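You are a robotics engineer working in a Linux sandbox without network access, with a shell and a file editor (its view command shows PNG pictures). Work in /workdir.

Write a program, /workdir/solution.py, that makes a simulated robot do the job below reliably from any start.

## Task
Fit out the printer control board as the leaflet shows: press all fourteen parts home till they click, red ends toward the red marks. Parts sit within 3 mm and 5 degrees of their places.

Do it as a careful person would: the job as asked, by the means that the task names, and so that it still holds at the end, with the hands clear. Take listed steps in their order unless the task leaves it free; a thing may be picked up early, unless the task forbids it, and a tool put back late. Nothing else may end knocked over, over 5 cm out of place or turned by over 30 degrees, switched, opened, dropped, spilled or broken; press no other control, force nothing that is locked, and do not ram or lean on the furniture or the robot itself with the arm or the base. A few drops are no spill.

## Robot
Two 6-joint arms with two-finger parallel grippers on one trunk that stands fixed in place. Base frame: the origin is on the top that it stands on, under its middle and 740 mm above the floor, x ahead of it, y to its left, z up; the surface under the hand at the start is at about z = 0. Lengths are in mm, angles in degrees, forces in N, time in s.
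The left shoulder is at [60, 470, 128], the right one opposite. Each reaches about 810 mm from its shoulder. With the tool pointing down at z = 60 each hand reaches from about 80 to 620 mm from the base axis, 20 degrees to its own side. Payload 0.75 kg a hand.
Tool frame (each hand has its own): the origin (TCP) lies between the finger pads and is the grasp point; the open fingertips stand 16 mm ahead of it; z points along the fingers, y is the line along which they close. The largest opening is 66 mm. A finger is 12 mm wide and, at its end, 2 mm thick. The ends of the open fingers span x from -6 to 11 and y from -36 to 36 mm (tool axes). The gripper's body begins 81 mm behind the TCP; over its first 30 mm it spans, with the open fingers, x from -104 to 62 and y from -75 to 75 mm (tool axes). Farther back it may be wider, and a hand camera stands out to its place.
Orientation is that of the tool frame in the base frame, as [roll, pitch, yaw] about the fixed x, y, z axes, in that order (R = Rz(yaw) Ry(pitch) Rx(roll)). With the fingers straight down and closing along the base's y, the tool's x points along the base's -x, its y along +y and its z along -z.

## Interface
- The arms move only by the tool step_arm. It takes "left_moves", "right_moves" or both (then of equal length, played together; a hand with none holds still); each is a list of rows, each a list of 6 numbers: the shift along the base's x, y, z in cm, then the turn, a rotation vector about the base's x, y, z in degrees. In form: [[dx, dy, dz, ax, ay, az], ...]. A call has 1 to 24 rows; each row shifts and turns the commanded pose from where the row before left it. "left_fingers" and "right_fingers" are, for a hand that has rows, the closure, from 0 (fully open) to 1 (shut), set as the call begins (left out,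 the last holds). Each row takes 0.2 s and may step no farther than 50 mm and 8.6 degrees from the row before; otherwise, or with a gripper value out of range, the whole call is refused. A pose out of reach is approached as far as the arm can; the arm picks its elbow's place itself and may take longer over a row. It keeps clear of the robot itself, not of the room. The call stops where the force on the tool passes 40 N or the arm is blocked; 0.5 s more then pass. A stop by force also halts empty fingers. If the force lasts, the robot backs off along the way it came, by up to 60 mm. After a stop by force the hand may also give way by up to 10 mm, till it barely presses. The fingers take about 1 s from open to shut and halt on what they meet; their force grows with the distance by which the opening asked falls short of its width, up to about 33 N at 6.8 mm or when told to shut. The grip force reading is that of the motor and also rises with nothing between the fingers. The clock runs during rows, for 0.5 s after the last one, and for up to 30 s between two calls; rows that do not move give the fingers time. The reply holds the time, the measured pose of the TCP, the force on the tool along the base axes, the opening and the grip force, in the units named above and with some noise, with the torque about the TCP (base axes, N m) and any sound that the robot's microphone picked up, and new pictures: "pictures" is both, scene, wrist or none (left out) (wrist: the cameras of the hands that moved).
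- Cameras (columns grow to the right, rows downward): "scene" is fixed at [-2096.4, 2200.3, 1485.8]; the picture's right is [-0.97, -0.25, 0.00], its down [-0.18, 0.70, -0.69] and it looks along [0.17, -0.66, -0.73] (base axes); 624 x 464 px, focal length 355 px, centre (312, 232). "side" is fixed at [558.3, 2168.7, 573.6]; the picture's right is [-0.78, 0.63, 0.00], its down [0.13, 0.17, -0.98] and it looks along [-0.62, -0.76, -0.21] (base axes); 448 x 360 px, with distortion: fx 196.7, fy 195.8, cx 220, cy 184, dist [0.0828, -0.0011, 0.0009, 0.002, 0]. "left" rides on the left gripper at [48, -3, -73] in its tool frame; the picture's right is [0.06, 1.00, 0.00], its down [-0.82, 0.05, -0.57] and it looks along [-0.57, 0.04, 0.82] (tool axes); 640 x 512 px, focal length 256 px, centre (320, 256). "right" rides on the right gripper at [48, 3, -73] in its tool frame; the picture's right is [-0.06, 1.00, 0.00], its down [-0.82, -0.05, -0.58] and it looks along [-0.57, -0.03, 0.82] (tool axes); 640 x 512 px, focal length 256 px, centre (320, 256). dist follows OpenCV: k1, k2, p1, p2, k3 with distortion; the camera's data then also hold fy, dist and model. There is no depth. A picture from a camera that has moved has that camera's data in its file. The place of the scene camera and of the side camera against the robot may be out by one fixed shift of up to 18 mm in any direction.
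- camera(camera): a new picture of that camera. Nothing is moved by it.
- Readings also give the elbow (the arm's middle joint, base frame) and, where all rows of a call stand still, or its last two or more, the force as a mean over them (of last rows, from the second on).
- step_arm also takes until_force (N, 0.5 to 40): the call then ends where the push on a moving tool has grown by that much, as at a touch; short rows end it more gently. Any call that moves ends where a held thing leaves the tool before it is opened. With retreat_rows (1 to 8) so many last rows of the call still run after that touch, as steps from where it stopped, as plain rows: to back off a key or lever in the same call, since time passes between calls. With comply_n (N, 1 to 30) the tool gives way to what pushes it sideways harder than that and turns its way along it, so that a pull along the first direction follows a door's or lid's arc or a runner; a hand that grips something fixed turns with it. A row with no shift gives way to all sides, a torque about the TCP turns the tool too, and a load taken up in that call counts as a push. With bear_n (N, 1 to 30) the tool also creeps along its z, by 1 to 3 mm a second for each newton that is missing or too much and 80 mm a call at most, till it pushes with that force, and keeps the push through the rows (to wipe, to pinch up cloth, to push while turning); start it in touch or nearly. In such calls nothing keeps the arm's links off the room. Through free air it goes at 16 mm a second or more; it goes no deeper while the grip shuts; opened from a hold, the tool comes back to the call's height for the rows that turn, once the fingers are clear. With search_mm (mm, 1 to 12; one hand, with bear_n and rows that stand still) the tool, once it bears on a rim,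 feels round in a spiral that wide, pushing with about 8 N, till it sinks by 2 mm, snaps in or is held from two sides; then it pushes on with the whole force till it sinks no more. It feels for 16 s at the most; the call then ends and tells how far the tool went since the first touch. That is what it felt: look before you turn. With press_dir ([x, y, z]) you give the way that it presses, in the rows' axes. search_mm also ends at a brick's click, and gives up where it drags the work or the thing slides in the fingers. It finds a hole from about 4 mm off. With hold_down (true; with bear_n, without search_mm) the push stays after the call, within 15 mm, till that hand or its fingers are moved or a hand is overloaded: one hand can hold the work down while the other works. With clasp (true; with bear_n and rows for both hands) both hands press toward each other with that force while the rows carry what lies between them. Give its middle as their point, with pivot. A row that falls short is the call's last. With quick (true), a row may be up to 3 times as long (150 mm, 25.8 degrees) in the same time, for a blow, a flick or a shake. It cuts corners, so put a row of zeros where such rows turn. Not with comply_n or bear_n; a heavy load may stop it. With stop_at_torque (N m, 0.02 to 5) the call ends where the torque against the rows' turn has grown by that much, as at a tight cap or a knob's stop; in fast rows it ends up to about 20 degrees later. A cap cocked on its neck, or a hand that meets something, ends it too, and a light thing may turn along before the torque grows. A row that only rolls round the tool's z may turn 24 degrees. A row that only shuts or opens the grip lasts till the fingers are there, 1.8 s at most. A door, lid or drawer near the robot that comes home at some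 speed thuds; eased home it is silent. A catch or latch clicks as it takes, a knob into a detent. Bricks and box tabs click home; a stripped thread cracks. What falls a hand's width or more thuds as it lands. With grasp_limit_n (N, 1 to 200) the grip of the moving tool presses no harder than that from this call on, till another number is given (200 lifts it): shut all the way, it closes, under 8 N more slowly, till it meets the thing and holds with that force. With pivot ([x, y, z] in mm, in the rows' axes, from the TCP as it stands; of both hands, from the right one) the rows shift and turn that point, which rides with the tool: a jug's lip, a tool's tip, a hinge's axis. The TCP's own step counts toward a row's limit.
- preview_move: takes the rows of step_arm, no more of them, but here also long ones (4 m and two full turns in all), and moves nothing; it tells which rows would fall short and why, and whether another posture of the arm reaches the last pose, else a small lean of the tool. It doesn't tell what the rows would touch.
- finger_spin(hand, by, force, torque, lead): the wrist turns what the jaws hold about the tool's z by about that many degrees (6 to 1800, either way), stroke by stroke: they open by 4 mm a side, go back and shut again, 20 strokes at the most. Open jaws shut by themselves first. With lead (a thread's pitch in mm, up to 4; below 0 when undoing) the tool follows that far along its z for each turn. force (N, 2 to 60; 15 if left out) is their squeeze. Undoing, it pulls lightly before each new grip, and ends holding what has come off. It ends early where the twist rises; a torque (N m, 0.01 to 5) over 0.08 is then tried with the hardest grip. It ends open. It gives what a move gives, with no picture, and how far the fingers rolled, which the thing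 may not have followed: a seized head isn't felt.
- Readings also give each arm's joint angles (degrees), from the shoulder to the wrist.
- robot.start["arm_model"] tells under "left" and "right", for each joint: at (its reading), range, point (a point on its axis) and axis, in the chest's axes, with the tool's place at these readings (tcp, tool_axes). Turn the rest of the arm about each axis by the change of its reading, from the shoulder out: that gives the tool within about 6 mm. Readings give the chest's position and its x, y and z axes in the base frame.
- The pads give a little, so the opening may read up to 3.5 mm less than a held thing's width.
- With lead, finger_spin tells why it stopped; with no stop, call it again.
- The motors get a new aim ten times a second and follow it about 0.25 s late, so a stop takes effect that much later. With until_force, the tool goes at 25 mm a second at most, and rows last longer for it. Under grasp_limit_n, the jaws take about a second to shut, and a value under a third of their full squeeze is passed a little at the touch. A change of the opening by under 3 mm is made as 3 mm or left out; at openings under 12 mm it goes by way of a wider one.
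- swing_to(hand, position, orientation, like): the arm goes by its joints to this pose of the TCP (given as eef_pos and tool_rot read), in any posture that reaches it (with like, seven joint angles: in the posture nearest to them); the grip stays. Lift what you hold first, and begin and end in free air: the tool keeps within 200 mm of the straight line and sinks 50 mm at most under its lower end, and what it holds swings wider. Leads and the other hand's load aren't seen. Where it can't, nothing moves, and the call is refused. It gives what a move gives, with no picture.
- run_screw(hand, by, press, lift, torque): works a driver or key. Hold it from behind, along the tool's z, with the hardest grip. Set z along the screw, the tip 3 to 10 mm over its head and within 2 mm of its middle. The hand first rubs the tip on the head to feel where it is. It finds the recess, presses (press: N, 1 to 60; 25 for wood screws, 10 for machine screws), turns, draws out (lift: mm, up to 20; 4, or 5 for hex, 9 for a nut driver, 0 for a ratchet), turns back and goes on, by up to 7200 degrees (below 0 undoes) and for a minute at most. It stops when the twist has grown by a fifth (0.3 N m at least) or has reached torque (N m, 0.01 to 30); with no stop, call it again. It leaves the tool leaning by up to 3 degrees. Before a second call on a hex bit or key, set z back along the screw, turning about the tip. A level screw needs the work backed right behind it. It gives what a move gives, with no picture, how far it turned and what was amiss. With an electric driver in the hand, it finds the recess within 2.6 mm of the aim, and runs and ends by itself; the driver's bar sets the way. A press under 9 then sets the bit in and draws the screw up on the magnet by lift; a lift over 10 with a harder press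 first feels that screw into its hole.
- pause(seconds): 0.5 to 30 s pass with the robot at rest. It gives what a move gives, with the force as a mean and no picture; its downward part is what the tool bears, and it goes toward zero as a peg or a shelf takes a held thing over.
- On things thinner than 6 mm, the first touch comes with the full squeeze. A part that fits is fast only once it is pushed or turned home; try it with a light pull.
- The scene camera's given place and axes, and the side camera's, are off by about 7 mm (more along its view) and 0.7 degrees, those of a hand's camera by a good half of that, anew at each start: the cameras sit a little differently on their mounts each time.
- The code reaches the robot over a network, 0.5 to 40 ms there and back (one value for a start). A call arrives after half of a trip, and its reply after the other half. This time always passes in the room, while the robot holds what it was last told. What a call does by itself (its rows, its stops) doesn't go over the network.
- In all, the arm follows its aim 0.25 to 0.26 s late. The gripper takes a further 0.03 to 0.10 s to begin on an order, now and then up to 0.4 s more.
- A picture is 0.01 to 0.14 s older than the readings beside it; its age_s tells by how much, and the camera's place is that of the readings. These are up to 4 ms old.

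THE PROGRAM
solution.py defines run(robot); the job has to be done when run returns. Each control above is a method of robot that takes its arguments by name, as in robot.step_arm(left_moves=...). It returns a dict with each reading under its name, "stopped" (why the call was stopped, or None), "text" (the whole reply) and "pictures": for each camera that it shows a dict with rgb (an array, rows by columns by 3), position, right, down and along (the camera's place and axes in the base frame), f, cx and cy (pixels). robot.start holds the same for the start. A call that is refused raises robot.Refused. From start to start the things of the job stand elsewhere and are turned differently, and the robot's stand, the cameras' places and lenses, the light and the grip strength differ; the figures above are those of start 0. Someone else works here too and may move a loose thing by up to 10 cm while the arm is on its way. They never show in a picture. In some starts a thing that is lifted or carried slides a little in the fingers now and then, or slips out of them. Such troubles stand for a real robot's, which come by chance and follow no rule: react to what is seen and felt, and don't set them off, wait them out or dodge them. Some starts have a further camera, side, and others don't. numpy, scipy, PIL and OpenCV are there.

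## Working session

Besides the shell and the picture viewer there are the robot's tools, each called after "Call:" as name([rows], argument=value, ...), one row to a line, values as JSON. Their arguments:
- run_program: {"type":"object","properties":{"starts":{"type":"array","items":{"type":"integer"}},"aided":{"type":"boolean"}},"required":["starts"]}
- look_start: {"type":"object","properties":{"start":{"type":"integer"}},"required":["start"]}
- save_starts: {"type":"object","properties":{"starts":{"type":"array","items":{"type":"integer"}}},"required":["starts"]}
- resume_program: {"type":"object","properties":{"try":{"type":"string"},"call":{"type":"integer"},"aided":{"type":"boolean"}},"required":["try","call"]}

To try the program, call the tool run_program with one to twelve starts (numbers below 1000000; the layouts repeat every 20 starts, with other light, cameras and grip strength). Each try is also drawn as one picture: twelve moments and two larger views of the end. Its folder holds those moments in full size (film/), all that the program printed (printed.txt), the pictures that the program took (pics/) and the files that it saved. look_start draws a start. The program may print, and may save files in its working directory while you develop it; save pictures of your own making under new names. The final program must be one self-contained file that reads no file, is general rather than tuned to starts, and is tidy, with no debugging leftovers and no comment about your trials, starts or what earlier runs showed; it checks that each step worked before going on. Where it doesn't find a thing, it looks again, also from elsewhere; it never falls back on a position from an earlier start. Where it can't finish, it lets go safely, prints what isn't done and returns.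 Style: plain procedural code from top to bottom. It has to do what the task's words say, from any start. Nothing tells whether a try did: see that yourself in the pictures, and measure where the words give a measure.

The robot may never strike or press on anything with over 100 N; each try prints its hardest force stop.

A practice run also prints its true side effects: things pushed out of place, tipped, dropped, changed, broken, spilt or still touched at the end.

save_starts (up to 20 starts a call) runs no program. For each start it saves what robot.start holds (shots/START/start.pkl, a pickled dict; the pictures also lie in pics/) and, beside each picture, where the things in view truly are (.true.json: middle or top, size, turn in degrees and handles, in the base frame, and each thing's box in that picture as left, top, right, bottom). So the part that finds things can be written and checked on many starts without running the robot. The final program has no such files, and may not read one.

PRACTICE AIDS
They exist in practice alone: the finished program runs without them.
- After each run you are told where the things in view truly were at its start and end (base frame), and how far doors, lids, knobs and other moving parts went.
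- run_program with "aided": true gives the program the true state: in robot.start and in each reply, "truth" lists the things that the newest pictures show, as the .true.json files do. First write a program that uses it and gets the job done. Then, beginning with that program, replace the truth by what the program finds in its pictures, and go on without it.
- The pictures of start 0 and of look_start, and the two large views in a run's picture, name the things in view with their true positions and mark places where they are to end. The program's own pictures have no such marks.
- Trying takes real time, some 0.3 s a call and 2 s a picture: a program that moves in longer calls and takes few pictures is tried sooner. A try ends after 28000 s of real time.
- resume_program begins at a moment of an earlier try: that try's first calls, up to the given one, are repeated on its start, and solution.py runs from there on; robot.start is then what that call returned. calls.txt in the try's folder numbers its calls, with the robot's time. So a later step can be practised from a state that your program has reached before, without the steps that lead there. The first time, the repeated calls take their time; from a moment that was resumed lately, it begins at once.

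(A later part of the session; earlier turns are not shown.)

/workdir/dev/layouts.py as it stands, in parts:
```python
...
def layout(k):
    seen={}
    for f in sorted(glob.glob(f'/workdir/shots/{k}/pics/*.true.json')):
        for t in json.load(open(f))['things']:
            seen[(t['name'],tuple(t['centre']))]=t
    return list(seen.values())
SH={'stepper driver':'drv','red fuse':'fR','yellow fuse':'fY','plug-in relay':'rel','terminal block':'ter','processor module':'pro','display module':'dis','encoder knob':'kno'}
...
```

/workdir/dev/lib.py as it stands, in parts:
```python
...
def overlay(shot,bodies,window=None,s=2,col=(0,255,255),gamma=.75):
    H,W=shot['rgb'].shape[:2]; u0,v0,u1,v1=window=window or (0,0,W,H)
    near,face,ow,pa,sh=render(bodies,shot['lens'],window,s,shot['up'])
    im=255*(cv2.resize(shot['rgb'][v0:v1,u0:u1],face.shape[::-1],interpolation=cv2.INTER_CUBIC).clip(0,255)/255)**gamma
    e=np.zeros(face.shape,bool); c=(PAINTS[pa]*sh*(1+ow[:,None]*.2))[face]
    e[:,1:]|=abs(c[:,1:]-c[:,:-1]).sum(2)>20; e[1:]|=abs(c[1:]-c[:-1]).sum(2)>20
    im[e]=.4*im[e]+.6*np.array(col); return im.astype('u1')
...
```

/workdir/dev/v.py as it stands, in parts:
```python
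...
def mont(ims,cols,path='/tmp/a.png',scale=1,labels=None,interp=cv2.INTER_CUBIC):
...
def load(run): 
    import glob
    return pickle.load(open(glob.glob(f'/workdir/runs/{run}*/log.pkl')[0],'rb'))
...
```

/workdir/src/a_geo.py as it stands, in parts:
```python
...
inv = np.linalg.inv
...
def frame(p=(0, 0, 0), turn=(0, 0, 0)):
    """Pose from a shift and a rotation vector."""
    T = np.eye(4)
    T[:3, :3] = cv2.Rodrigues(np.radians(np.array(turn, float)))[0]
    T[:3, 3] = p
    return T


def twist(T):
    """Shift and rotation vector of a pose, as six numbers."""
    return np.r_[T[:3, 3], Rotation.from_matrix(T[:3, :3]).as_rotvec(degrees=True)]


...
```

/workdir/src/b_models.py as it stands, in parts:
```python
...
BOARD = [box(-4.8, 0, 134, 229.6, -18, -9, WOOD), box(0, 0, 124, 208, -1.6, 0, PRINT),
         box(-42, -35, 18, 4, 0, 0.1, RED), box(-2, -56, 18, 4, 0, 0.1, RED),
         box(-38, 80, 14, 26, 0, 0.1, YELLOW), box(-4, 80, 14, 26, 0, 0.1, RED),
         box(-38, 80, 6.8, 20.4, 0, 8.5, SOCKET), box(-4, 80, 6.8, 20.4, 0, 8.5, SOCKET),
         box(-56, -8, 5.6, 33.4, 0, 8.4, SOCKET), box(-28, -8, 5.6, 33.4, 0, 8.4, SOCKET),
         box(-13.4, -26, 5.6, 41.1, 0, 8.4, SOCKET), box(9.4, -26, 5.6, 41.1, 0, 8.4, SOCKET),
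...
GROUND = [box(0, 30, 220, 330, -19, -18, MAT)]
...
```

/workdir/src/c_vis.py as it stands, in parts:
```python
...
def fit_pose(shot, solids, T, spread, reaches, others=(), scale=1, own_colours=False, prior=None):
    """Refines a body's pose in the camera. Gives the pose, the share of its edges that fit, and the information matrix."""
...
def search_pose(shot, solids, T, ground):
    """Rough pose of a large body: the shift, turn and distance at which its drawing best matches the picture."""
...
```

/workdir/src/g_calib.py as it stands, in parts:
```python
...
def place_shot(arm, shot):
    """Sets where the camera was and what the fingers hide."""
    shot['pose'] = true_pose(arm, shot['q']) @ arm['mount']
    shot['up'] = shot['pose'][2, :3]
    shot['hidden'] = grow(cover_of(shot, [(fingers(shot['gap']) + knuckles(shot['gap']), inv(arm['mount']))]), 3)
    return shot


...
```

```bash
cd /workdir && cat src/g_calib.py dev/lib.py dev/z_log.py dev/x_calib.py dev/t_find0.py
```

```text
# Pictures, and measuring the arms against the board.

def take_shot(arm):
    """The picture in the last reply."""
    picture = arm['reply']['pictures'][arm['hand']]
    rgb, f, cx, cy = picture['rgb'], picture['f'], picture['cx'], picture['cy']
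    if picture.get('dist') is not None:
        lenses = [np.array([[f, 0, cx - 0.5], [0, fy, cy - 0.5], [0, 0, 1.0]]) for fy in (picture.get('fy', f), f)]
        rgb = cv2.undistort(rgb, lenses[0], np.array(picture['dist'], float), None, lenses[1])
    return place_shot(arm, dict(rgb=rgb.astype('f'), lens=np.array([f, cx, cy], float), q=arm['q'], gap=arm['gap']))


def look(arm):
    play(arm, [[0.0] * 6], picture=True)
    return take_shot(arm)


def cover_of(shot, bodies):
    height, width = shot['rgb'].shape[:2]
    face = render(bodies, shot['lens'], (0, 0, width, height), 0.5, shot['up'])[1]
    return cv2.resize((face > 0).astype('u1'), (width, height), interpolation=cv2.INTER_NEAREST) > 0


def place_shot(arm, shot):
    """Sets where the camera was and what the fingers hide."""
    shot['pose'] = true_pose(arm, shot['q']) @ arm['mount']
    shot['up'] = shot['pose'][2, :3]
    shot['hidden'] = grow(cover_of(shot, [(fingers(shot['gap']) + knuckles(shot['gap']), inv(arm['mount']))]), 3)
    return shot


def measure_mount(arm, shots):
    """Finds the camera's place on the hand from the fingers' outline in these pictures."""
    T = inv(arm['mount'])
    dark = [cv2.resize(np.clip(1 - np.ptp(s['rgb'], axis=2) / 14, -1, 1).clip(max=np.clip((100 - s['rgb'].max(2)) / 25, -1, 1)),
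                       None, fx=0.5, fy=0.5, interpolation=cv2.INTER_AREA) for s in shots]
    found = []
    for along in range(-24, 25, 3):
        guess = frame((0, 0, along)) @ T
        match = 0
        for shot, darkness in zip(shots, dark):
            height, width = shot['hidden'].shape
            drawn = (render([(fingers(shot['gap']), guess)], shot['lens'], (0, 0, width, height), 0.5, shot['up'])[1] > 0).astype('f')
            outline = drawn - cv2.GaussianBlur(drawn, (0, 0), 5)
            match = match + cv2.matchTemplate(np.pad(darkness, 14, 'edge'), outline, cv2.TM_CCORR) / norm(outline)
        _, score, _, at = cv2.minMaxLoc(match)
        found.append((score, frame((*(2 * (np.array(at) - 14) / shots[0]['lens'][0] * apply(guess, (0, 0, -5))[2]), 0)) @ guess))
    T = max(found, key=lambda f: f[0])[1]
    for reaches in ((12, 8, 5), (4, 3, 2), (2, 2)):
        total, weighted = np.diag(np.full(6, 0.01)), np.zeros(6)
        for shot in shots:
            bare = dict(shot, hidden=grow(cover_of(shot, [(knuckles(shot['gap']), T)]), 4))
            fitted, score, information = fit_pose(bare, fingers(shot['gap']), T, [3, 3, 3, 2, 2, 2], reaches, own_colours=True)
            total, weighted = total + information * score, weighted + information * score @ twist(inv(T) @ fitted)
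        x = np.linalg.solve(total, weighted)
        T = T @ frame(x[:3], x[3:])
    arm['mount'] = inv(T)


def turn_columns(T, places, axes):
    """How a pose moves, in its own frame, for a degree about each of these axes."""
    return np.c_[np.radians(np.cross(axes, T[:3, 3] - places)) @ T[:3, :3], axes @ T[:3, :3]].T


def calibrate(job):
    """Fits the joints' zeros, their sag, the tools' offsets and the board's place to all sights of the board."""
    spread = np.r_[[300, 300, 1.5, 0.1, 0.1, 30], [3, 1.5, 1.5, 3, 3, 3, 0.01, 0.05, 0.15, 0.2, 0.2, 0.01, 1, 1, 1.5, 0.5, 0.5, 0.5] * 2]
    for _ in range(4):
        board = job['board']
        H = np.diag(spread ** -2)
        b = H @ np.concatenate([[0, 0, BOARD_HEIGHT - board[2, 3], *-twist(board)[3:5], 0]]
                               + [np.r_[-arm['zero'], SAG - arm['sag'], -twist(arm['tool'])] for arm in job['arms']])
        for index, q, seen, weight in job['sights']:
            arm = job['arms'][index]
            load, tool = weights(arm['hand'], q), true_pose(arm, q)
            places, axes, _ = linkage(arm['hand'], q + arm['zero'] + arm['sag'] * load)
            miss = twist(inv(board) @ tool @ arm['mount'] @ seen)
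            joints = turn_columns(board, places, axes)
            J = np.zeros((6, len(spread)))
            J[:, :6] = np.eye(6)
            J[:, 6 + 18 * index:24 + 18 * index] = -np.c_[joints, joints * load, np.vstack([board[:3, :3].T @ tool[:3, :3], np.zeros((3, 3))]),
                                                         turn_columns(board, tool[:3, 3], tool[:3, :3].T)]
            weight = weight / (1 + miss @ weight @ miss / 30) ** (0.5 * (len(job['sights']) > 4))
            H, b = H + J.T @ weight @ J, b + J.T @ weight @ miss
        x = np.linalg.solve(H, b)
        job['board'] = board @ frame(x[:3], x[3:6])
        for arm, y in zip(job['arms'], x[6:].reshape(2, 18)):
            arm.update(zero=arm['zero'] + y[:6], sag=arm['sag'] + y[6:12], tool=arm['tool'] @ frame(y[12:15], y[15:]))


def board_solids(job):
    return BOARD + [solid for kind, T in job['seated'].values() for solid in moved(KINDS[kind]['solids'], T)]


def sight_board(job, arm, shot, guesses, reaches, spread):
    """Fits the board in a picture and keeps the sight for calibration. Gives its pose in the camera, or None."""
    best = None, 0, None
    for guess in guesses:
        best = max(best, fit_pose(shot, board_solids(job), guess, spread, reaches), key=lambda fit: fit[1])
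        if best[1] > 0.6:
            break
    if best[1] < 0.42:
        return None
    noise = inv(best[2] + np.diag(np.array(spread) ** -2.0) / 100) + np.diag([0.5, 0.5, 0.5, 0.15, 0.15, 0.1]) ** 2
    job['sights'].append((int(arm is job['arms'][1]), shot['q'], best[0], inv(noise)))
    return best[0]


def search_board(job, arm, shot, places):
    guesses = [ranked[k] for ranked in [search_pose(shot, BOARD, inv(shot['pose']) @ T, GROUND) for T in places] for k in range(min(2, len(ranked)))]
    seen = sight_board(job, arm, shot, guesses, (12, 8, 5, 3, 2), [30, 30, 30, 8, 8, 8])
    if seen is not None:
        if len(job['sights']) == 1:
            found = twist(shot['pose'] @ seen)
            job['board'] = frame((*found[:2], BOARD_HEIGHT), (0, 0, found[5]))
        calibrate(job)
    return seen is not None


def viewing(arm, target, distance, yaw, tilt, roll=0, slant=20):
    """The tool pose from which the camera has a place at this distance, so many degrees off the fingers' direction."""
    T = downward((0, 0, 0), yaw, tilt, roll)
    ray = np.array([-np.sin(np.radians(slant)), 0, np.cos(np.radians(slant))])
    return frame(target - apply(T, arm['mount'][:3, 3] + distance * ray)) @ T


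def usable_view(job, arm, boxes, T, height):
    return (strain(backward(arm['hand'], T) - arm['zero']) < 0.8 and apply(T, finger_points(66))[:, 2].min() > floor_of(job) + height
            and min(room(job, boxes, T, 66)) > 20)


def find_board(job, arm):
    """Looks over the table till the board is seen."""
    side = SIDE[arm['hand']]
    for x, y, yaw in ((340, 110, 0), (280, 160, 0), (300, 260, 0), (220, 60, 0)):
        travel(job, arm, drawn_in(arm, downward((x, y * side, 190), yaw)), picture=True)
        shot = take_shot(arm)
        places = [job['board']] if job['sights'] else [frame((x - 15, y * side + dy, BOARD_HEIGHT)) for dy in (0, -100, 100, -200, 200, -300, 300)]
        if search_board(job, arm, shot, places):
            return True
    return False


def measure_arm(job, arm):
    """Finds the camera's mount and the board, then views the board from postures that differ widely."""
    shots = []
    for closure, x in ((0.6, 290), (0.0, 330)):
        travel(job, arm, drawn_in(arm, downward((x, 130 * SIDE[arm['hand']], 200), 0, -8)), picture=True, **{arm['hand'] + '_fingers': closure})
        shots.append(take_shot(arm))
    measure_mount(arm, shots)
    if not find_board(job, arm):
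        return False
    boxes, views, used = obstacles(job), [], [arm['q']]
    for distance in (190, 230, 280, 340, 400):
        views += [T for yaw in range(0, 360, 30) for tilt in (-30, -10, 10) for roll in (-20, 0, 20)
                  for T in [viewing(arm, job['board'][:3, 3], distance, yaw, tilt, roll)] if usable_view(job, arm, boxes, T, 90)]
        if len(views) > 25:
            break
    for _ in range(min(6, len(views))):
        T = views.pop(int(np.argmax([min(norm((backward(arm['hand'], T) - q) * (2, 2, 1, 1, 1, 0.4)) for q in used) for T in views])))
        travel(job, arm, T, picture=True)
        used.append(arm['q'])
        shot = take_shot(arm)
        shots.append(shot)
        search_board(job, arm, shot, [job['board']])
    before = arm['mount']
    measure_mount(arm, shots)
    arm['tool'] = arm['tool'] @ before @ inv(arm['mount'])
    calibrate(job)
    return True


def new_job(robot):
    arms = []
    for hand in SIDE:
        arm = dict(hand=hand, robot=robot, both=arms, zero=np.zeros(6), sag=SAG, tool=np.eye(4))
        take_readings(arm, robot.start)
        picture = robot.start['pictures'][hand]
        camera = frame(picture['position'])
        camera[:3, :3] = Rotation.from_matrix(np.array([picture['right'], picture['down'], picture['along']]).T).as_matrix()
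        arm.update(aim=arm['q'] + DROOP, mount=inv(arm['read']) @ camera)
        arms.append(arm)
    return dict(arms=arms, board=frame((330, 0, BOARD_HEIGHT)), sights=[], seated={}, loose=[], leaflet=155.0, free=np.zeros(MAP_SHAPE, 'f'))
import sys,glob,json,pickle,time
for f in sorted(glob.glob('/workdir/src/[a-y]_*.py')): exec(compile(open(f).read(),f,'exec'))
from v import mont,plot,load,pic,ortho
np.set_printoptions(suppress=True,precision=2,linewidth=190)
def camT(p):
    T=np.eye(4); T[:3,:3]=Rotation.from_matrix(np.array([p['right'],p['down'],p['along']]).T).as_matrix(); T[:3,3]=p['position']; return T
def overlay(shot,bodies,window=None,s=2,col=(0,255,255),gamma=.75):
    H,W=shot['rgb'].shape[:2]; u0,v0,u1,v1=window=window or (0,0,W,H)
    near,face,ow,pa,sh=render(bodies,shot['lens'],window,s,shot['up'])
    im=255*(cv2.resize(shot['rgb'][v0:v1,u0:u1],face.shape[::-1],interpolation=cv2.INTER_CUBIC).clip(0,255)/255)**gamma
    e=np.zeros(face.shape,bool); c=(PAINTS[pa]*sh*(1+ow[:,None]*.2))[face]
    e[:,1:]|=abs(c[:,1:]-c[:,:-1]).sum(2)>20; e[1:]|=abs(c[1:]-c[:-1]).sum(2)>20
    im[e]=.4*im[e]+.6*np.array(col); return im.astype('u1')
def fit_to(im,n): return cv2.resize(im,None,fx=n/max(im.shape),fy=n/max(im.shape),interpolation=cv2.INTER_AREA)


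import pickle, time
np.set_printoptions(suppress=True, precision=2, linewidth=200)
LOG = dict(shots=[], moves=[], notes=[]); COUNT = dict(pics=0, calls=0)
def wrap(name):
    def deco(fn):
        inner = globals()[name]; globals()[name] = lambda *a, **k: fn(inner, *a, **k)
    return deco
def state_of(job):
    return dict(board=job['board'], leaflet=job['leaflet'], seated=dict(job['seated']), loose=[dict(p) for p in job['loose']], arms=[{k: a[k] for k in ('hand', 'zero', 'sag', 'tool', 'mount')} for a in job['arms']])
JOB = []
@wrap('new_job')
def _(inner, robot):
    JOB.append(inner(robot)); step = robot.step_arm
    class R:
        Refused = robot.Refused; start = robot.start
        def step_arm(self, **k):
            COUNT['calls'] += 1; return step(**k)
    for a in JOB[0]['arms']: a['robot'] = R()
    return JOB[0]
@wrap('take_shot')
def _(inner, arm):
    s = inner(arm); s['n'] = len(LOG['shots'])
    LOG['shots'].append(dict(n=s['n'], call=COUNT['calls'], hand=arm['hand'], q=s['q'], gap=s['gap'], lens=s['lens'], pose=s['pose'], t=arm['reply']['time'], truth=arm['reply'].get('truth'), state=state_of(JOB[0]), png=cv2.imencode('.png', arm['reply']['pictures'][arm['hand']]['rgb'])[1]))
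    return s
@wrap('drive')
def _(inner, arm, path, *a, **k):
    q0, aim0, t0 = arm['q'], arm['aim'], arm['reply']['time']; r = inner(arm, path, *a, **k)
    LOG['moves'].append(dict(hand=arm['hand'], q0=q0, aim0=aim0, path=np.array(path), q=arm['q'], aim=arm['aim'], t0=t0, t=arm['reply']['time'], F=arm['force'], ok=r, call=COUNT['calls']))
    if not r: print('  STOP', COUNT['calls'], arm['hand'], arm['reply']['stopped'][:110])
    return r
@wrap('run')
def _(inner, robot):
    t0 = time.process_time()
    try: inner(robot)
    finally:
        LOG['final'] = state_of(JOB[0]); LOG['job'] = {k: v for k, v in JOB[0].items() if k != 'arms'}; pickle.dump(LOG, open('log.pkl', 'wb')); print('cpu', round(time.process_time() - t0), 'pics', len(LOG['shots']))


def run(robot):
    job = new_job(robot)
    for arm in job['arms'][::-1]:
        take_turn(job, arm); m0 = arm['mount']
        print(measure_arm(job, arm), len(job['sights']), 'mount', twist(inv(m0) @ arm['mount']))
    print('board', twist(job['board']))
    for a in job['arms']: print(a['zero'], a['sag'], twist(a['tool']))
    print(np.std([twist(inv(job['board']) @ true_pose(job['arms'][i], q) @ job['arms'][i]['mount'] @ s) for i, q, s, w in job['sights']], 0))
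from lib import *
NAME={'stepper driver':'driver','red fuse':'red fuse','yellow fuse':'yellow fuse','plug-in relay':'relay','terminal block':'terminal','processor module':'processor','display module':'display','menu knob':'knob'}
def start_shot(d,h):
    p=d['pictures'][h]; C=camT(p); a=dict(hand=h); take_readings(a,d)
    s=dict(rgb=p['rgb'].astype('f'),lens=np.array([p['f'],p['cx'],p['cy']]),up=C[2,:3],pose=C)
    s['hidden']=grow(render([(fingers(66),inv(C)@a['read'])],s['lens'],(0,0,640,512),1,s['up'])[1]>0,14); s['hidden'][235:]=True
    return s
if __name__=='__main__':
  ims=[];lab=[]
  for k in map(int,sys.argv[1:]):
    d=pickle.load(open(f'/workdir/shots/{k}/start.pkl','rb'))
    for h in SIDE:
        s=start_shot(d,h); t0=time.time()
        best=max([fit_pose(s,BOARD,T,[30,30,30,8,8,8],(12,8,5,3,2)) for y in(-150,-50,50) for T in search_pose(s,BOARD,inv(s['pose'])@frame((340,y,18)),GROUND)[:1]],key=lambda a:a[1])
        if best[1]<.35: continue
        s['pose']=frame((340,0,18))@inv(best[0]); s['up']=s['pose'][2,:3]
        s['hidden']|=grow(render([(BOARD,best[0])],s['lens'],(0,0,640,512),1,s['up'])[1]>0,2); t1=time.time()
        F=find_parts(s,KINDS,0,lambda p:p[0]<530 and abs(p[1])<330); t2=time.time()
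        TR=[t for t in json.load(open(f'/workdir/shots/{k}/pics/000_{h}.true.json'))['things'] if t['name'] in NAME and 'box' in t]; out=[]
        for f in F:
            uv=project(s['lens'],apply(inv(s['pose']),middle(f['kind'],f['pose']))); m=[t for t in TR if t['box'][0]-3<uv[0]<t['box'][2]+3 and t['box'][1]-3<uv[1]<t['box'][3]+3]
            ok=bool(m) and NAME[m[0]['name']]==f['kind'] and (m[0]['tilt']>45)==(f['pose'][2,2]<.5)
            for t in m: t['hit']=1
            out.append(f"{'' if ok else '!!'}{f['kind'][:3]} {f['score']:.0f}/{f['mean']:.1f}")
            if (not ok and f['mean']>1.5) or (ok and f['mean']<2.5):
                b=(KINDS[f['kind']]['solids'],inv(s['pose'])@f['pose']); ims.append(fit_to(overlay(s,[b],window_of(s,*b,8),4),140)); lab.append(out[-1])
        print(k,h,f'{best[1]:.2f} {t2-t1:.1f}s',' '.join(out),'MISS',[(t['name'][:5],t['box']) for t in TR if 'hit' not in t and not s['hidden'][min(511,(t['box'][1]+t['box'][3])//2),min(639,(t['box'][0]+t['box'][2])//2)]],flush=True)
  mont(ims[:60],10,labels=lab)
```

View /workdir/start0/pics/000_right.png

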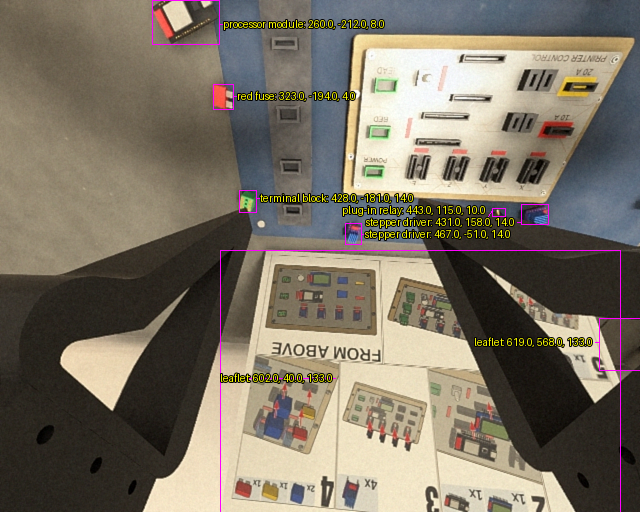

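```bash
cd /workdir && cat dev/v.py && cat runs/011_start0/printed.txt && cat > dev/t1.py <<'E'
from lib import *
L=pickle.load(open('runs/011_start0/log.pkl','rb'))
ims=[];lab=[]
for s in L['shots'][:8]:
    ims.append(cv2.resize(cv2.imdecode(s['png'],1),(400,320))); lab.append(f"{s['n']} {s['hand']}")
mont(ims,4,labels=lab)
E
./py dev/t1.py
```

```text
import cv2,numpy as np,pickle
def mont(ims,cols,path='/tmp/a.png',scale=1,labels=None,interp=cv2.INTER_CUBIC):
    ims=[cv2.resize(np.ascontiguousarray(i),None,fx=scale,fy=scale,interpolation=interp if scale>=1 else cv2.INTER_AREA) for i in ims]
    H=max(i.shape[0] for i in ims);W=max(i.shape[1] for i in ims)
    rows=(len(ims)+cols-1)//cols
    M=np.zeros((H*rows,W*cols,3),np.uint8)
    for k,i in enumerate(ims):
        M[k//cols*H:k//cols*H+i.shape[0],k%cols*W:k%cols*W+i.shape[1]]=i
        if labels is not None: cv2.putText(M,str(labels[k]),(k%cols*W+3,k//cols*H+14),0,0.5,(255,255,0),1,cv2.LINE_AA)
    cv2.imwrite(path,M[:,:,::-1])
def load(run): 
    import glob
    return pickle.load(open(glob.glob(f'/workdir/runs/{run}*/log.pkl')[0],'rb'))
def pic(r): return r['pictures'][r['hand']]
def ortho(p,x0,x1,y0,y1,z,s=4):
    X,Y=np.meshgrid(np.arange(x1,x0,-1/s),np.arange(y1,y0,-1/s),indexing='ij')
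    P=np.stack([X,Y,X*0+z],-1)-p['position']
    d=P@p['along'];u=p['cx']+p['f']*(P@p['right'])/d;v=p['cy']+p['f']*(P@p['down'])/d
    return cv2.remap(p['rgb'],(u-.5).astype('f'),(v-.5).astype('f'),cv2.INTER_CUBIC)
def plot(series,W=1300,H=220,path='/tmp/a.png'):
    ims=[]
    for title,ys in series:
        im=np.full((H,W,3),255,np.uint8); al=np.concatenate([np.ravel(y) for y in ys]); lo,hi=np.nanmin(al),np.nanmax(al); hi+=1e-6
        Y=lambda y:int(H-8-(y-lo)/(hi-lo)*(H-24))
        for t in np.linspace(lo,hi,5): cv2.line(im,(40,Y(t)),(W,Y(t)),(225,225,225)); cv2.putText(im,f'{t:.1f}',(0,Y(t)+4),0,.38,(0,0,0))
        for y,c in zip(ys,[(200,0,0),(0,150,0),(0,0,220),(200,120,0),(150,0,150),(0,150,150)]):
            pts=[(int(45+i*(W-50)/max(len(y)-1,1)),Y(v)) for i,v in enumerate(y) if np.isfinite(v)]
            cv2.polylines(im,[np.array(pts)],False,c,1,cv2.LINE_AA)
        cv2.putText(im,title,(60,12),0,.45,(0,0,0)); ims.append(im)
    cv2.imwrite(path,np.vstack(ims)[:,:,::-1])
False 0 mount [-4.29  2.08 -3.19  0.02 -0.63 -0.16]
True 7 mount [-0.53  0.53 14.13  0.68  0.05 -0.06]
board [355.06  56.09  20.22  -0.04   0.05   1.1 ]
[-0.01  0.27 -0.14  3.69 -0.14 -1.18] [ 0.   -0.01 -0.04  0.35  0.31  0.  ] [-0.06  0.11  0.96  0.25 -0.12 -0.03]
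[0. 0. 0. 0. 0. 0.] [0.   0.   0.   0.35 0.35 0.  ] [0. 0. 0. 0. 0. 0.]
[0.16 0.17 0.13 0.04 0.12 0.04]
cpu 16 pics 15
```

View /tmp/a.png

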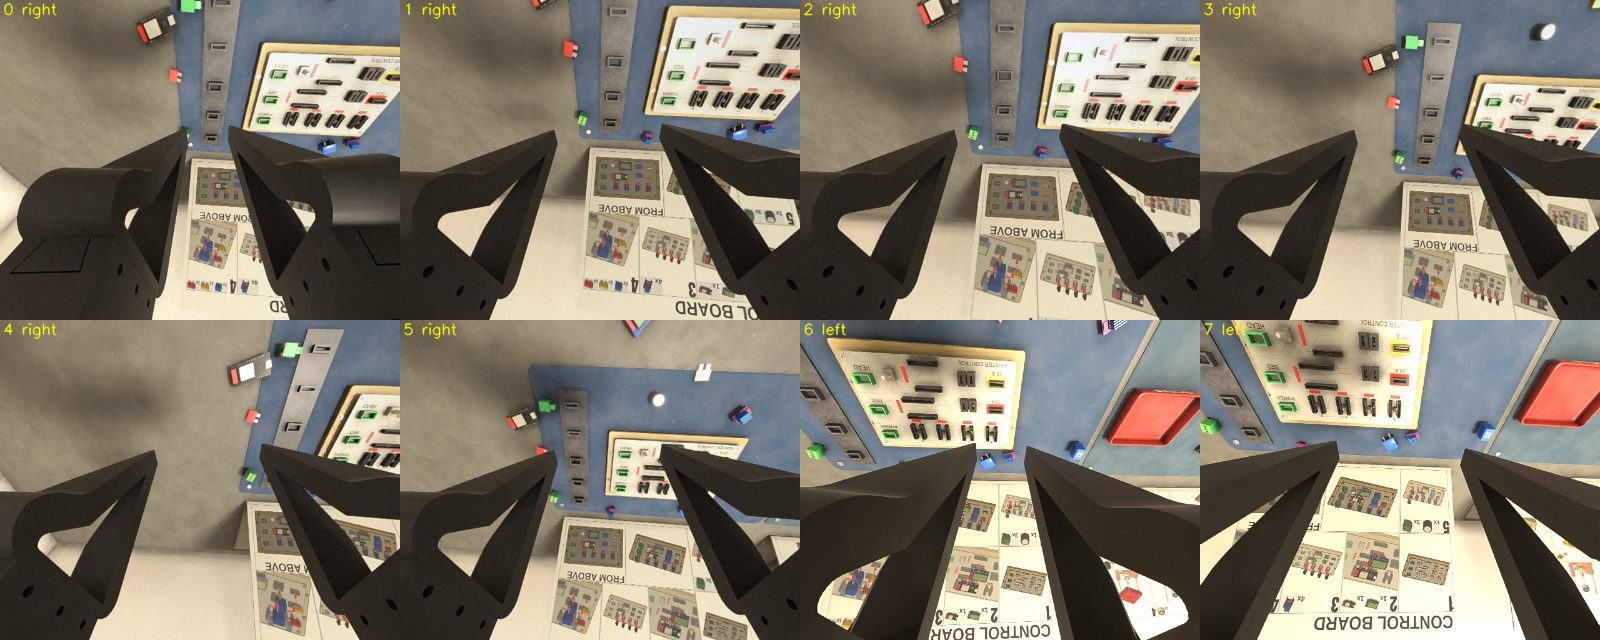

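```bash
cd /workdir && cat >> dev/lib.py <<'E'
def logged(L,n,final=True):
    s=L['shots'][n]; st=L['final'] if final else s['state']
    arm=dict([a for a in st['arms'] if a['hand']==s['hand']][0]); arm['q']=s['q']; arm['gap']=s['gap']
    return arm,place_shot(arm,dict(rgb=cv2.imdecode(s['png'],1).astype('f'),lens=s['lens'],q=s['q'],gap=s['gap'],n=n))
def runlog(name): return pickle.load(open(glob.glob(f'/workdir/runs/{name}*/log.pkl')[0],'rb'))
E
cat > dev/t1.py <<'E'
from lib import *
L=runlog('011_start0')
ims=[]
for n in (2,3,4,5):
    arm,shot=logged(L,n); x,y=[(340,110),(280,160),(300,260),(220,60)][n-2]
    res=[]
    for dy in (0,100,200,300):
        for g in search_pose(shot,BOARD,inv(shot['pose'])@frame((x-15,-y+dy,20)),GROUND)[:2]:
            T,sc,_=fit_pose(shot,BOARD,g,[30,30,30,8,8,8],(12,8,5,3,2)); res.append((sc,T)); print(n,dy,round(sc,2),twist(shot['pose']@g),twist(shot['pose']@T))
    ims.append(overlay(shot,[(BOARD,max(res,key=lambda r:r[0])[1])],(320,0,640,280),2))
mont(ims,2)
E
./py dev/t1.py
```

```text
2 0 0.07 [350.45 -56.78   9.68  10.76  -5.3   -0.23] [349.6  -57.22  29.02  -2.69  -4.27  -1.24]
2 0 0.12 [347.21 -53.55   9.74  11.55  -4.32  -3.27] [345.71 -53.8   28.49  -1.34  -0.43  -4.49]
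2 100 0.12 [343.74  30.48  65.19  10.1   -5.31  -3.92] [348.42  42.98  53.84   7.87   1.13  -3.24]
2 100 0.23 [351.08  35.82  48.02  10.42  -6.95  -0.71] [354.21  52.41  32.65   7.12  -3.33  -5.41]
2 200 0.24 [361.24  80.13  -0.81  -1.39  -6.24  -7.75] [357.35  70.    20.96  -9.96  -3.66  -6.77]
2 200 0.22 [361.26  80.08  -0.84  -1.57  -6.21  -4.75] [357.    69.92  22.03  -9.68  -3.4   -6.49]
2 300 0.17 [364.55 176.45  31.55  -2.09  -4.1  -10.35] [377.51 184.8   22.71  -0.8  -10.88 -18.42]
2 300 0.19 [366.89 184.81  22.15  -0.19  -5.24  -9.48] [368.42 205.8   10.01   9.77  -3.57  -7.68]
3 0 0.05 [ 304.2  -125.81   51.05    7.89   -9.3    -0.7 ] [ 304.83 -133.6    51.23   13.52   -9.19   -1.05]
3 0 0.04 [ 304.01 -126.01   50.97    8.12   -9.04   -3.86] [ 302.21 -129.49   41.68   18.51  -12.95   -4.27]
3 100 0.04 [287.7  -54.03   5.6    0.94  -4.72   6.18] [284.93 -55.07  15.37  -4.33  -0.11   6.51]
3 100 0.04 [ 308.89 -105.24   34.64   -9.2    -9.49   -9.35] [310.05 -99.37  27.78  -5.98 -15.06  -7.46]
3 200 0.17 [316.1   61.94  27.84   5.27 -10.    -6.59] [319.26  61.    33.76   6.08   3.88  -3.88]
3 200 0.09 [291.62  54.71  36.56   2.96  -6.07   5.98] [292.7   56.07  38.87   2.01   5.26   7.16]
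3 300 0.09 [286.07 132.07  33.95  -1.38  -2.04  -5.37] [292.53 131.91  27.65  -3.22  -5.21 -10.01]
3 300 0.16 [280.31 156.92  65.13   4.34  -3.72  -5.86] [286.86 183.13  47.27   8.19  -5.06  -4.27]
4 0 0.08 [ 284.72 -220.8    43.32    9.02    0.36   -3.93] [ 282.77 -221.79   55.32   -1.02   -1.86   -6.58]
4 0 0.05 [ 284.99 -217.96   43.85    9.69    0.05   -0.79] [ 283.76 -233.09   75.86   -2.2     3.9    -2.59]
4 100 0.08 [ 317.22 -115.07   48.32   10.35   -7.85   -3.97] [ 319.79 -107.79   35.48   13.4    -4.94   -4.27]
4 100 0.05 [ 317.82 -130.3    61.43    7.28   -8.5    -1.76] [ 318.53 -135.47   70.81   -0.26  -12.73   -2.01]
4 200 0.07 [336.86 -80.7   -3.62  -3.38  -8.65  -5.76] [343.27 -64.88 -26.42  -3.75  -2.45  -6.23]
4 200 0.06 [340.68 -83.54  -4.27  -4.11  -9.2   -2.95] [351.94 -57.39 -48.05   4.89  -2.89  -1.68]
4 300 0.3 [319.19  54.28  43.99   3.39  -6.     1.46] [334.85  65.12  38.62   7.71   0.41  -4.72]
4 300 0.3 [316.01  53.76  42.48   3.09  -5.58   4.65] [334.9   65.13  38.14   7.41   0.43  -4.76]
5 0 0.04 [ 244.73 -100.27   52.31   -9.15  -10.21   -5.2 ] [ 242.03 -103.08   56.15  -11.82  -10.68   -6.19]
5 0 0.04 [ 239.   -100.01   50.53   -8.86   -9.02   -8.36] [ 241.47 -101.87   44.72   -9.8   -16.05   -8.29]
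5 100 0.03 [246.58  57.73  15.13   3.36  -9.19   3.77] [240.43  54.76  32.44   0.95   6.44   3.85]
5 100 0.07 [230.04  61.77  12.91   4.75  -5.36  -5.2 ] [229.1   69.73   3.09   7.46  -1.39  -3.59]
5 200 0.03 [226.32 124.98  31.77  -3.28  -3.31   0.93] [221.8  121.15  37.    -4.84  -8.16   2.4 ]
5 200 0.06 [223.18 124.66  30.88  -3.23  -2.88  -4.89] [220.55 121.71  45.52   5.93   3.36  -3.64]
5 300 0.02 [214.71 206.79 -30.85  -6.16   0.62  -8.94] [215.45 217.84 -41.56  -3.05   1.71  -5.8 ]
5 300 0.04 [245.82 206.24 -25.59  -5.75  -3.17  -5.  ] [246.22 189.29 -11.7  -12.86  -6.15  -9.31]
```

View /tmp/a.png

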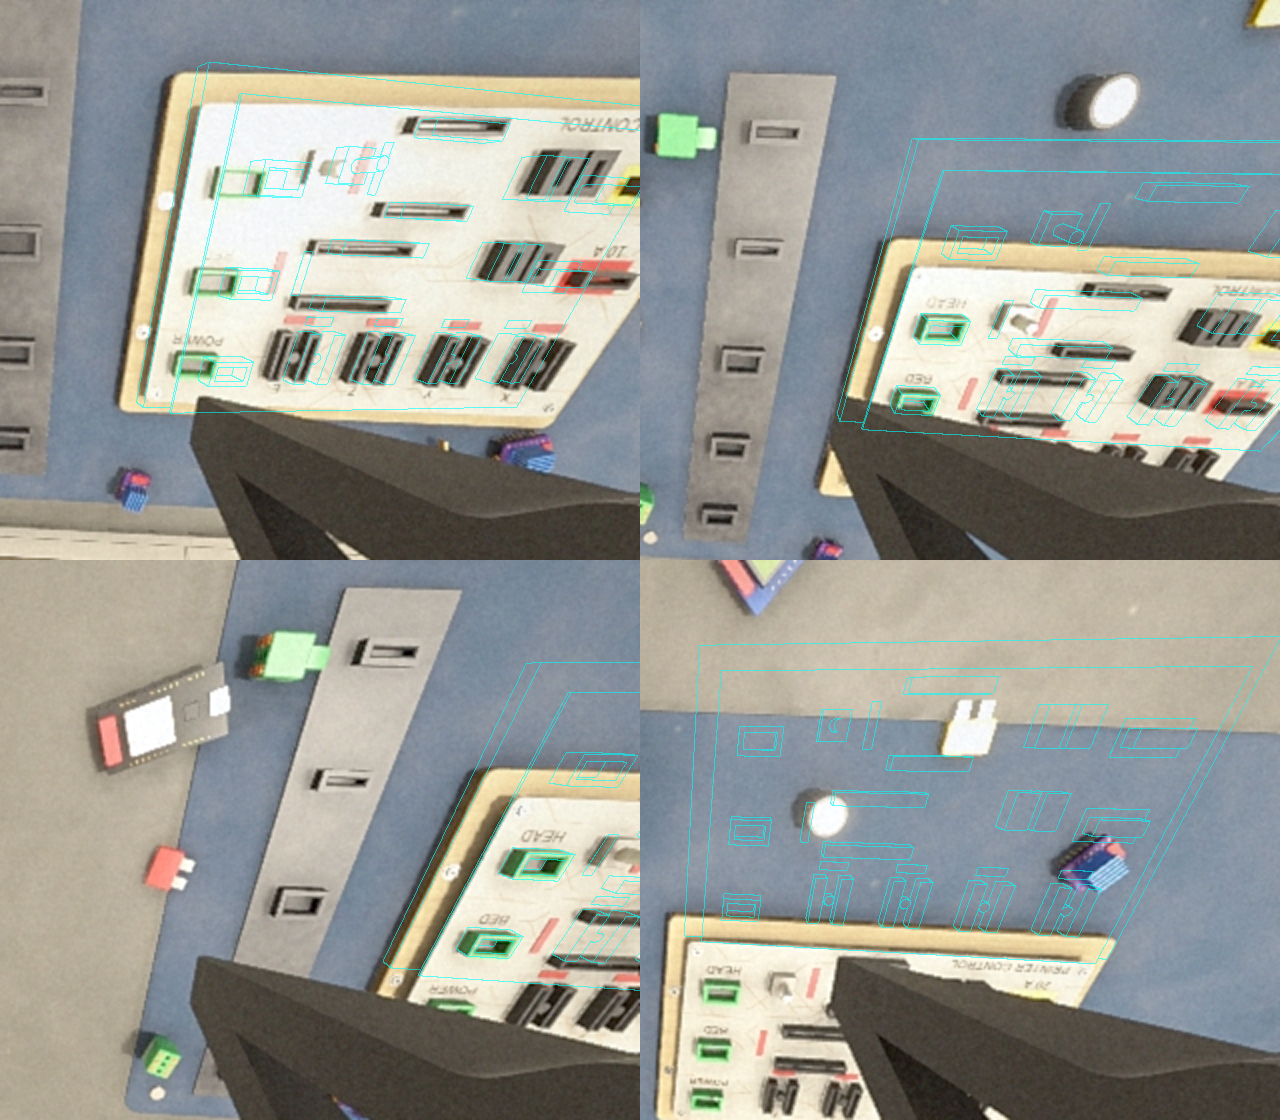

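```bash
cd /workdir && cat dev/layouts.py && python3 - <<'E'
import json,glob
t=json.load(open('/workdir/shots/3/pics/000_scene.true.json'))['things']
print(len(t)); 
for x in t[:60]: print(str(x)[:200])
E
```

```text
import json,glob,numpy as np
def layout(k):
    seen={}
    for f in sorted(glob.glob(f'/workdir/shots/{k}/pics/*.true.json')):
        for t in json.load(open(f))['things']:
            seen[(t['name'],tuple(t['centre']))]=t
    return list(seen.values())
SH={'stepper driver':'drv','red fuse':'fR','yellow fuse':'fY','plug-in relay':'rel','terminal block':'ter','processor module':'pro','display module':'dis','encoder knob':'kno'}
if __name__=='__main__':
    names=set()
    for k in range(20):
        L=layout(k); names|={t['name'] for t in L}
    print(names)
    for k in range(20):
        L=layout(k)
        print(k,' '.join(f"{t['name'][:3] if t['name'] not in SH else SH[t['name']]}({t['centre'][0]:.0f},{t['centre'][1]:.0f}{',L' if t['tilt']>45 else ''})" for t in sorted(L,key=lambda t:t['centre'][1]) if t['centre'][1]<480 and t['centre'][1]>-600 and -100<t['centre'][0]<700))
16
{'name': 'stepper driver', 'centre': [254.0, 295.0, 14.0], 'size': [16.0, 21.0, 23.0], 'yaw': -138.0, 'tilt': 0, 'foot_top_z': [2.0, 25.0], 'box': [241, 233, 249, 242]}
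{'name': 'stepper driver', 'centre': [243.0, 187.0, 14.0], 'size': [16.0, 21.0, 23.0], 'yaw': -61.0, 'tilt': 0, 'foot_top_z': [2.0, 25.0], 'box': [275, 242, 281, 250]}
{'name': 'stepper driver', 'centre': [292.0, 237.0, 14.0], 'size': [16.0, 21.0, 23.0], 'yaw': -138.0, 'tilt': 0, 'foot_top_z': [2.0, 25.0], 'box': [263, 226, 271, 235]}
{'name': 'stepper driver', 'centre': [171.0, 54.0, 12.0], 'size': [16.0, 21.0, 23.0], 'yaw': -38.0, 'tilt': 0, 'foot_top_z': [0.0, 23.0], 'box': [313, 272, 322, 282]}
{'name': 'red fuse', 'centre': [477.0, 59.0, 5.0], 'size': [19.0, 5.0, 19.0], 'yaw': 131.0, 'tilt': 90, 'foot_top_z': [2.0, 7.0]}
{'name': 'plug-in relay', 'centre': [188.0, 119.0, 17.0], 'size': [22.0, 16.0, 30.0], 'yaw': 89.0, 'tilt': 0, 'foot_top_z': [2.0, 32.0], 'box': [291, 261, 300, 270]}
{'name': 'yellow fuse', 'centre': [350.0, -258.0, 3.0], 'size': [19.0, 5.0, 19.0], 'yaw': 116.0, 'tilt': 90, 'foot_top_z': [0.0, 5.0], 'box': [423, 239, 431, 245]}
{'name': 'plug-in relay', 'centre': [169.0, 235.0, 15.0], 'size': [22.0, 16.0, 30.0], 'yaw': 13.0, 'tilt': 0, 'foot_top_z': [0.0, 30.0], 'box': [250, 259, 258, 270]}
{'name': 'terminal block', 'centre': [174.0, -120.0, 12.0], 'size': [17.0, 14.0, 24.0], 'yaw': 135.0, 'tilt': 0, 'foot_top_z': [0.0, 24.0], 'box': [377, 282, 386, 291]}
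{'name': 'terminal block', 'centre': [452.0, -32.0, 14.0], 'size': [17.0, 14.0, 24.0], 'yaw': 103.0, 'tilt': 0, 'foot_top_z': [2.0, 26.0], 'box': [354, 200, 361, 207]}
{'name': 'terminal block', 'centre': [492.0, -194.0, 12.0], 'size': [17.0, 14.0, 24.0], 'yaw': -155.0, 'tilt': 0, 'foot_top_z': [0.0, 24.0], 'box': [403, 198, 410, 207]}
{'name': 'processor module', 'centre': [473.0, 231.0, 9.0], 'size': [53.0, 26.0, 14.0], 'yaw': -70.0, 'tilt': 0, 'foot_top_z': [2.0, 16.0], 'box': [276, 186, 291, 194]}
{'name': 'display module', 'centre': [232.0, 43.0, 10.0], 'size': [46.0, 32.0, 16.0], 'yaw': -148.0, 'tilt': 0, 'foot_top_z': [2.0, 18.0], 'box': [317, 250, 333, 266]}
{'name': 'menu knob', 'centre': [481.0, 136.0, 10.0], 'size': [18.0, 18.0, 16.0], 'yaw': 130.0, 'tilt': 0, 'foot_top_z': [2.0, 18.0]}
{'name': 'scrap tray', 'centre': [350.0, 383.0, 13.0], 'size': [110.0, 85.0, 22.0], 'yaw': -90.0, 'tilt': 0, 'foot_top_z': [2.0, 24.0], 'box': [209, 196, 250, 223]}
{'name': 'leaflet', 'centre': [619.0, 48.0, 133.0], 'size': [420.0, 193.0, 265.0], 'yaw': -90.0, 'tilt': 0, 'foot_top_z': [0.0, 265.0], 'box': [280, 87, 417, 197]}
```

```bash
cd /workdir && cat > dev/t1.py <<'E'
from layouts import *
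SH['menu knob']='kno'
for k in range(20):
    L=layout(k); lf=[t for t in L if t['name']=='leaflet' and abs(t['centre'][1])<300][0]
    foot=lf['centre'][0]-lf['size'][1]/2; yr=lf['centre'][1]-210
    others=[(t['name'][:6],t['centre'][:2],t['size']) for t in L if t['name'] not in SH and t['name']!='leaflet' and t['centre'][1]<480 and t['centre'][1]>-600 and -100<t['centre'][0]<700]
    print(k,'foot',foot,'yr',yr,lf['yaw'],[f"{SH[t['name']]}{'L' if t['tilt']>45 else ''}({t['centre'][0]-foot:.0f},{t['centre'][1]-yr:.0f})" for t in L if t['name'] in SH and t['centre'][0]>foot-45],[(o[0],o[1]) for o in others])
E
./py dev/t1.py
```

```text
0 foot 505.5 yr -170.0 -90.0 ['drv(-38,119)'] [('scrap ', [350.0, 383.0])]
1 foot 519.5 yr -144.0 -89.0 ['drv(-34,241)', 'fYL(-36,48)', 'terL(-14,190)'] [('scrap ', [350.0, 383.0]), ('new ge', [215.0, 453.0])]
2 foot 523.5 yr -137.0 -89.0 [] [('scrap ', [350.0, 383.0])]
3 foot 522.5 yr -162.0 -90.0 ['ter(-30,-32)', 'kno(-42,298)'] [('scrap ', [350.0, 383.0])]
4 foot 522.5 yr -162.0 -90.0 [] [('scrap ', [350.0, 383.0])]Traceback (most recent call last):
  File "/workdir/dev/t1.py", line 4, in <module>
    L=layout(k); lf=[t for t in L if t['name']=='leaflet' and abs(t['centre'][1])<300][0]
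                    ~~~~~~~~~~~~~~~~~~~~~~~~~~~~~~~~~~~~~~~~~~~~~~~~~~~~~~~~~~~~~~~~~~^^^
IndexError: list index out of range
```

```bash
cd /workdir && cat > dev/t1.py <<'E'
from layouts import *
SH['menu knob']='kno'
for k in range(20):
    L=layout(k); lf=min([t for t in L if t['name']=='leaflet'],key=lambda t:abs(t['centre'][1]),default=None)
    others=[(t['name'][:6],t['centre'][:2]) for t in L if t['name'] not in SH and t['name']!='leaflet' and t['centre'][1]<480 and t['centre'][1]>-600 and -100<t['centre'][0]<700]
    n=sum(t['name'] in SH for t in L)
    if lf is None or abs(lf['centre'][1])>300: print(k,n,'none',[(SH[t['name']],t['centre'][:2]) for t in L if t['name'] in SH and t['centre'][0]>450],others); continue
    foot=lf['centre'][0]-lf['size'][1]/2; yr=lf['centre'][1]-210
    print(k,n,'foot',foot,'yr',yr,lf['yaw'],[f"{SH[t['name']]}{'L' if t['tilt']>45 else ''}({t['centre'][0]-foot:.0f},{t['centre'][1]-yr:.0f})" for t in L if t['name'] in SH and t['centre'][0]>foot-45],others)
E
./py dev/t1.py
```

```text
0 7 foot 505.5 yr -170.0 -90.0 ['drv(-38,119)'] [('scrap ', [350.0, 383.0])]
1 9 foot 519.5 yr -144.0 -89.0 ['drv(-34,241)', 'fYL(-36,48)', 'terL(-14,190)'] [('scrap ', [350.0, 383.0]), ('new ge', [215.0, 453.0])]
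2 14 foot 523.5 yr -137.0 -89.0 [] [('scrap ', [350.0, 383.0])]
3 14 foot 522.5 yr -162.0 -90.0 ['ter(-30,-32)', 'kno(-42,298)'] [('scrap ', [350.0, 383.0])]
4 14 foot 522.5 yr -162.0 -90.0 [] [('scrap ', [350.0, 383.0])]
5 7 none [] [('worn g', [405.0, 438.0]), ('scrap ', [350.0, 283.0])]
6 14 foot 467.5 yr -250.0 -90.0 ['rel(14,498)'] [('scrap ', [300.0, 333.0])]
7 10 foot 519.5 yr -98.0 -90.0 [] [('scrap ', [350.0, 433.0])]
8 9 foot 526.5 yr -229.0 -90.0 ['drv(-10,460)'] [('scrap ', [350.0, 333.0])]
9 14 foot 524.5 yr -154.0 -90.0 [] [('scrap ', [350.0, 383.0])]
10 12 foot 508.5 yr -159.0 -89.0 [] [('scrap ', [350.0, 383.0]), ('new ge', [215.0, 453.0])]
11 9 foot 522.5 yr -162.0 -90.0 ['drv(-42,335)', 'fRL(-40,283)'] [('scrap ', [350.0, 383.0]), ('new ge', [215.0, 452.0])]
12 7 foot 508.5 yr -200.0 -91.0 [] [('scrap ', [350.0, 383.0])]
13 12 foot 523.5 yr -365.0 -91.0 ['fYL(-40,230)'] [('scrap ', [350.0, 183.0]), ('worn g', [405.0, 338.0])]
14 14 foot 525.5 yr -183.0 -90.0 [] [('scrap ', [350.0, 283.0])]
15 6 foot 522.5 yr -262.0 -90.0 [] [('worn g', [405.0, 438.0]), ('scrap ', [350.0, 283.0])]
16 9 foot 514.5 yr -340.0 -90.0 ['drv(-10,520)'] [('scrap ', [350.0, 283.0]), ('new ge', [215.0, 353.0]), ('worn g', [405.0, 438.0])]
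17 9 foot 511.5 yr -213.0 -91.0 ['drv(-38,285)'] [('scrap ', [350.0, 333.0]), ('new ge', [215.0, 403.0])]
18 14 foot 472.5 yr -212.0 -90.0 [] [('scrap ', [300.0, 333.0])]
19 11 foot 518.5 yr -391.0 -88.0 ['fRL(-38,160)', 'pro(22,494)'] [('scrap ', [350.0, 183.0]), ('new ge', [215.0, 253.0]), ('worn g', [405.0, 338.0])]
```

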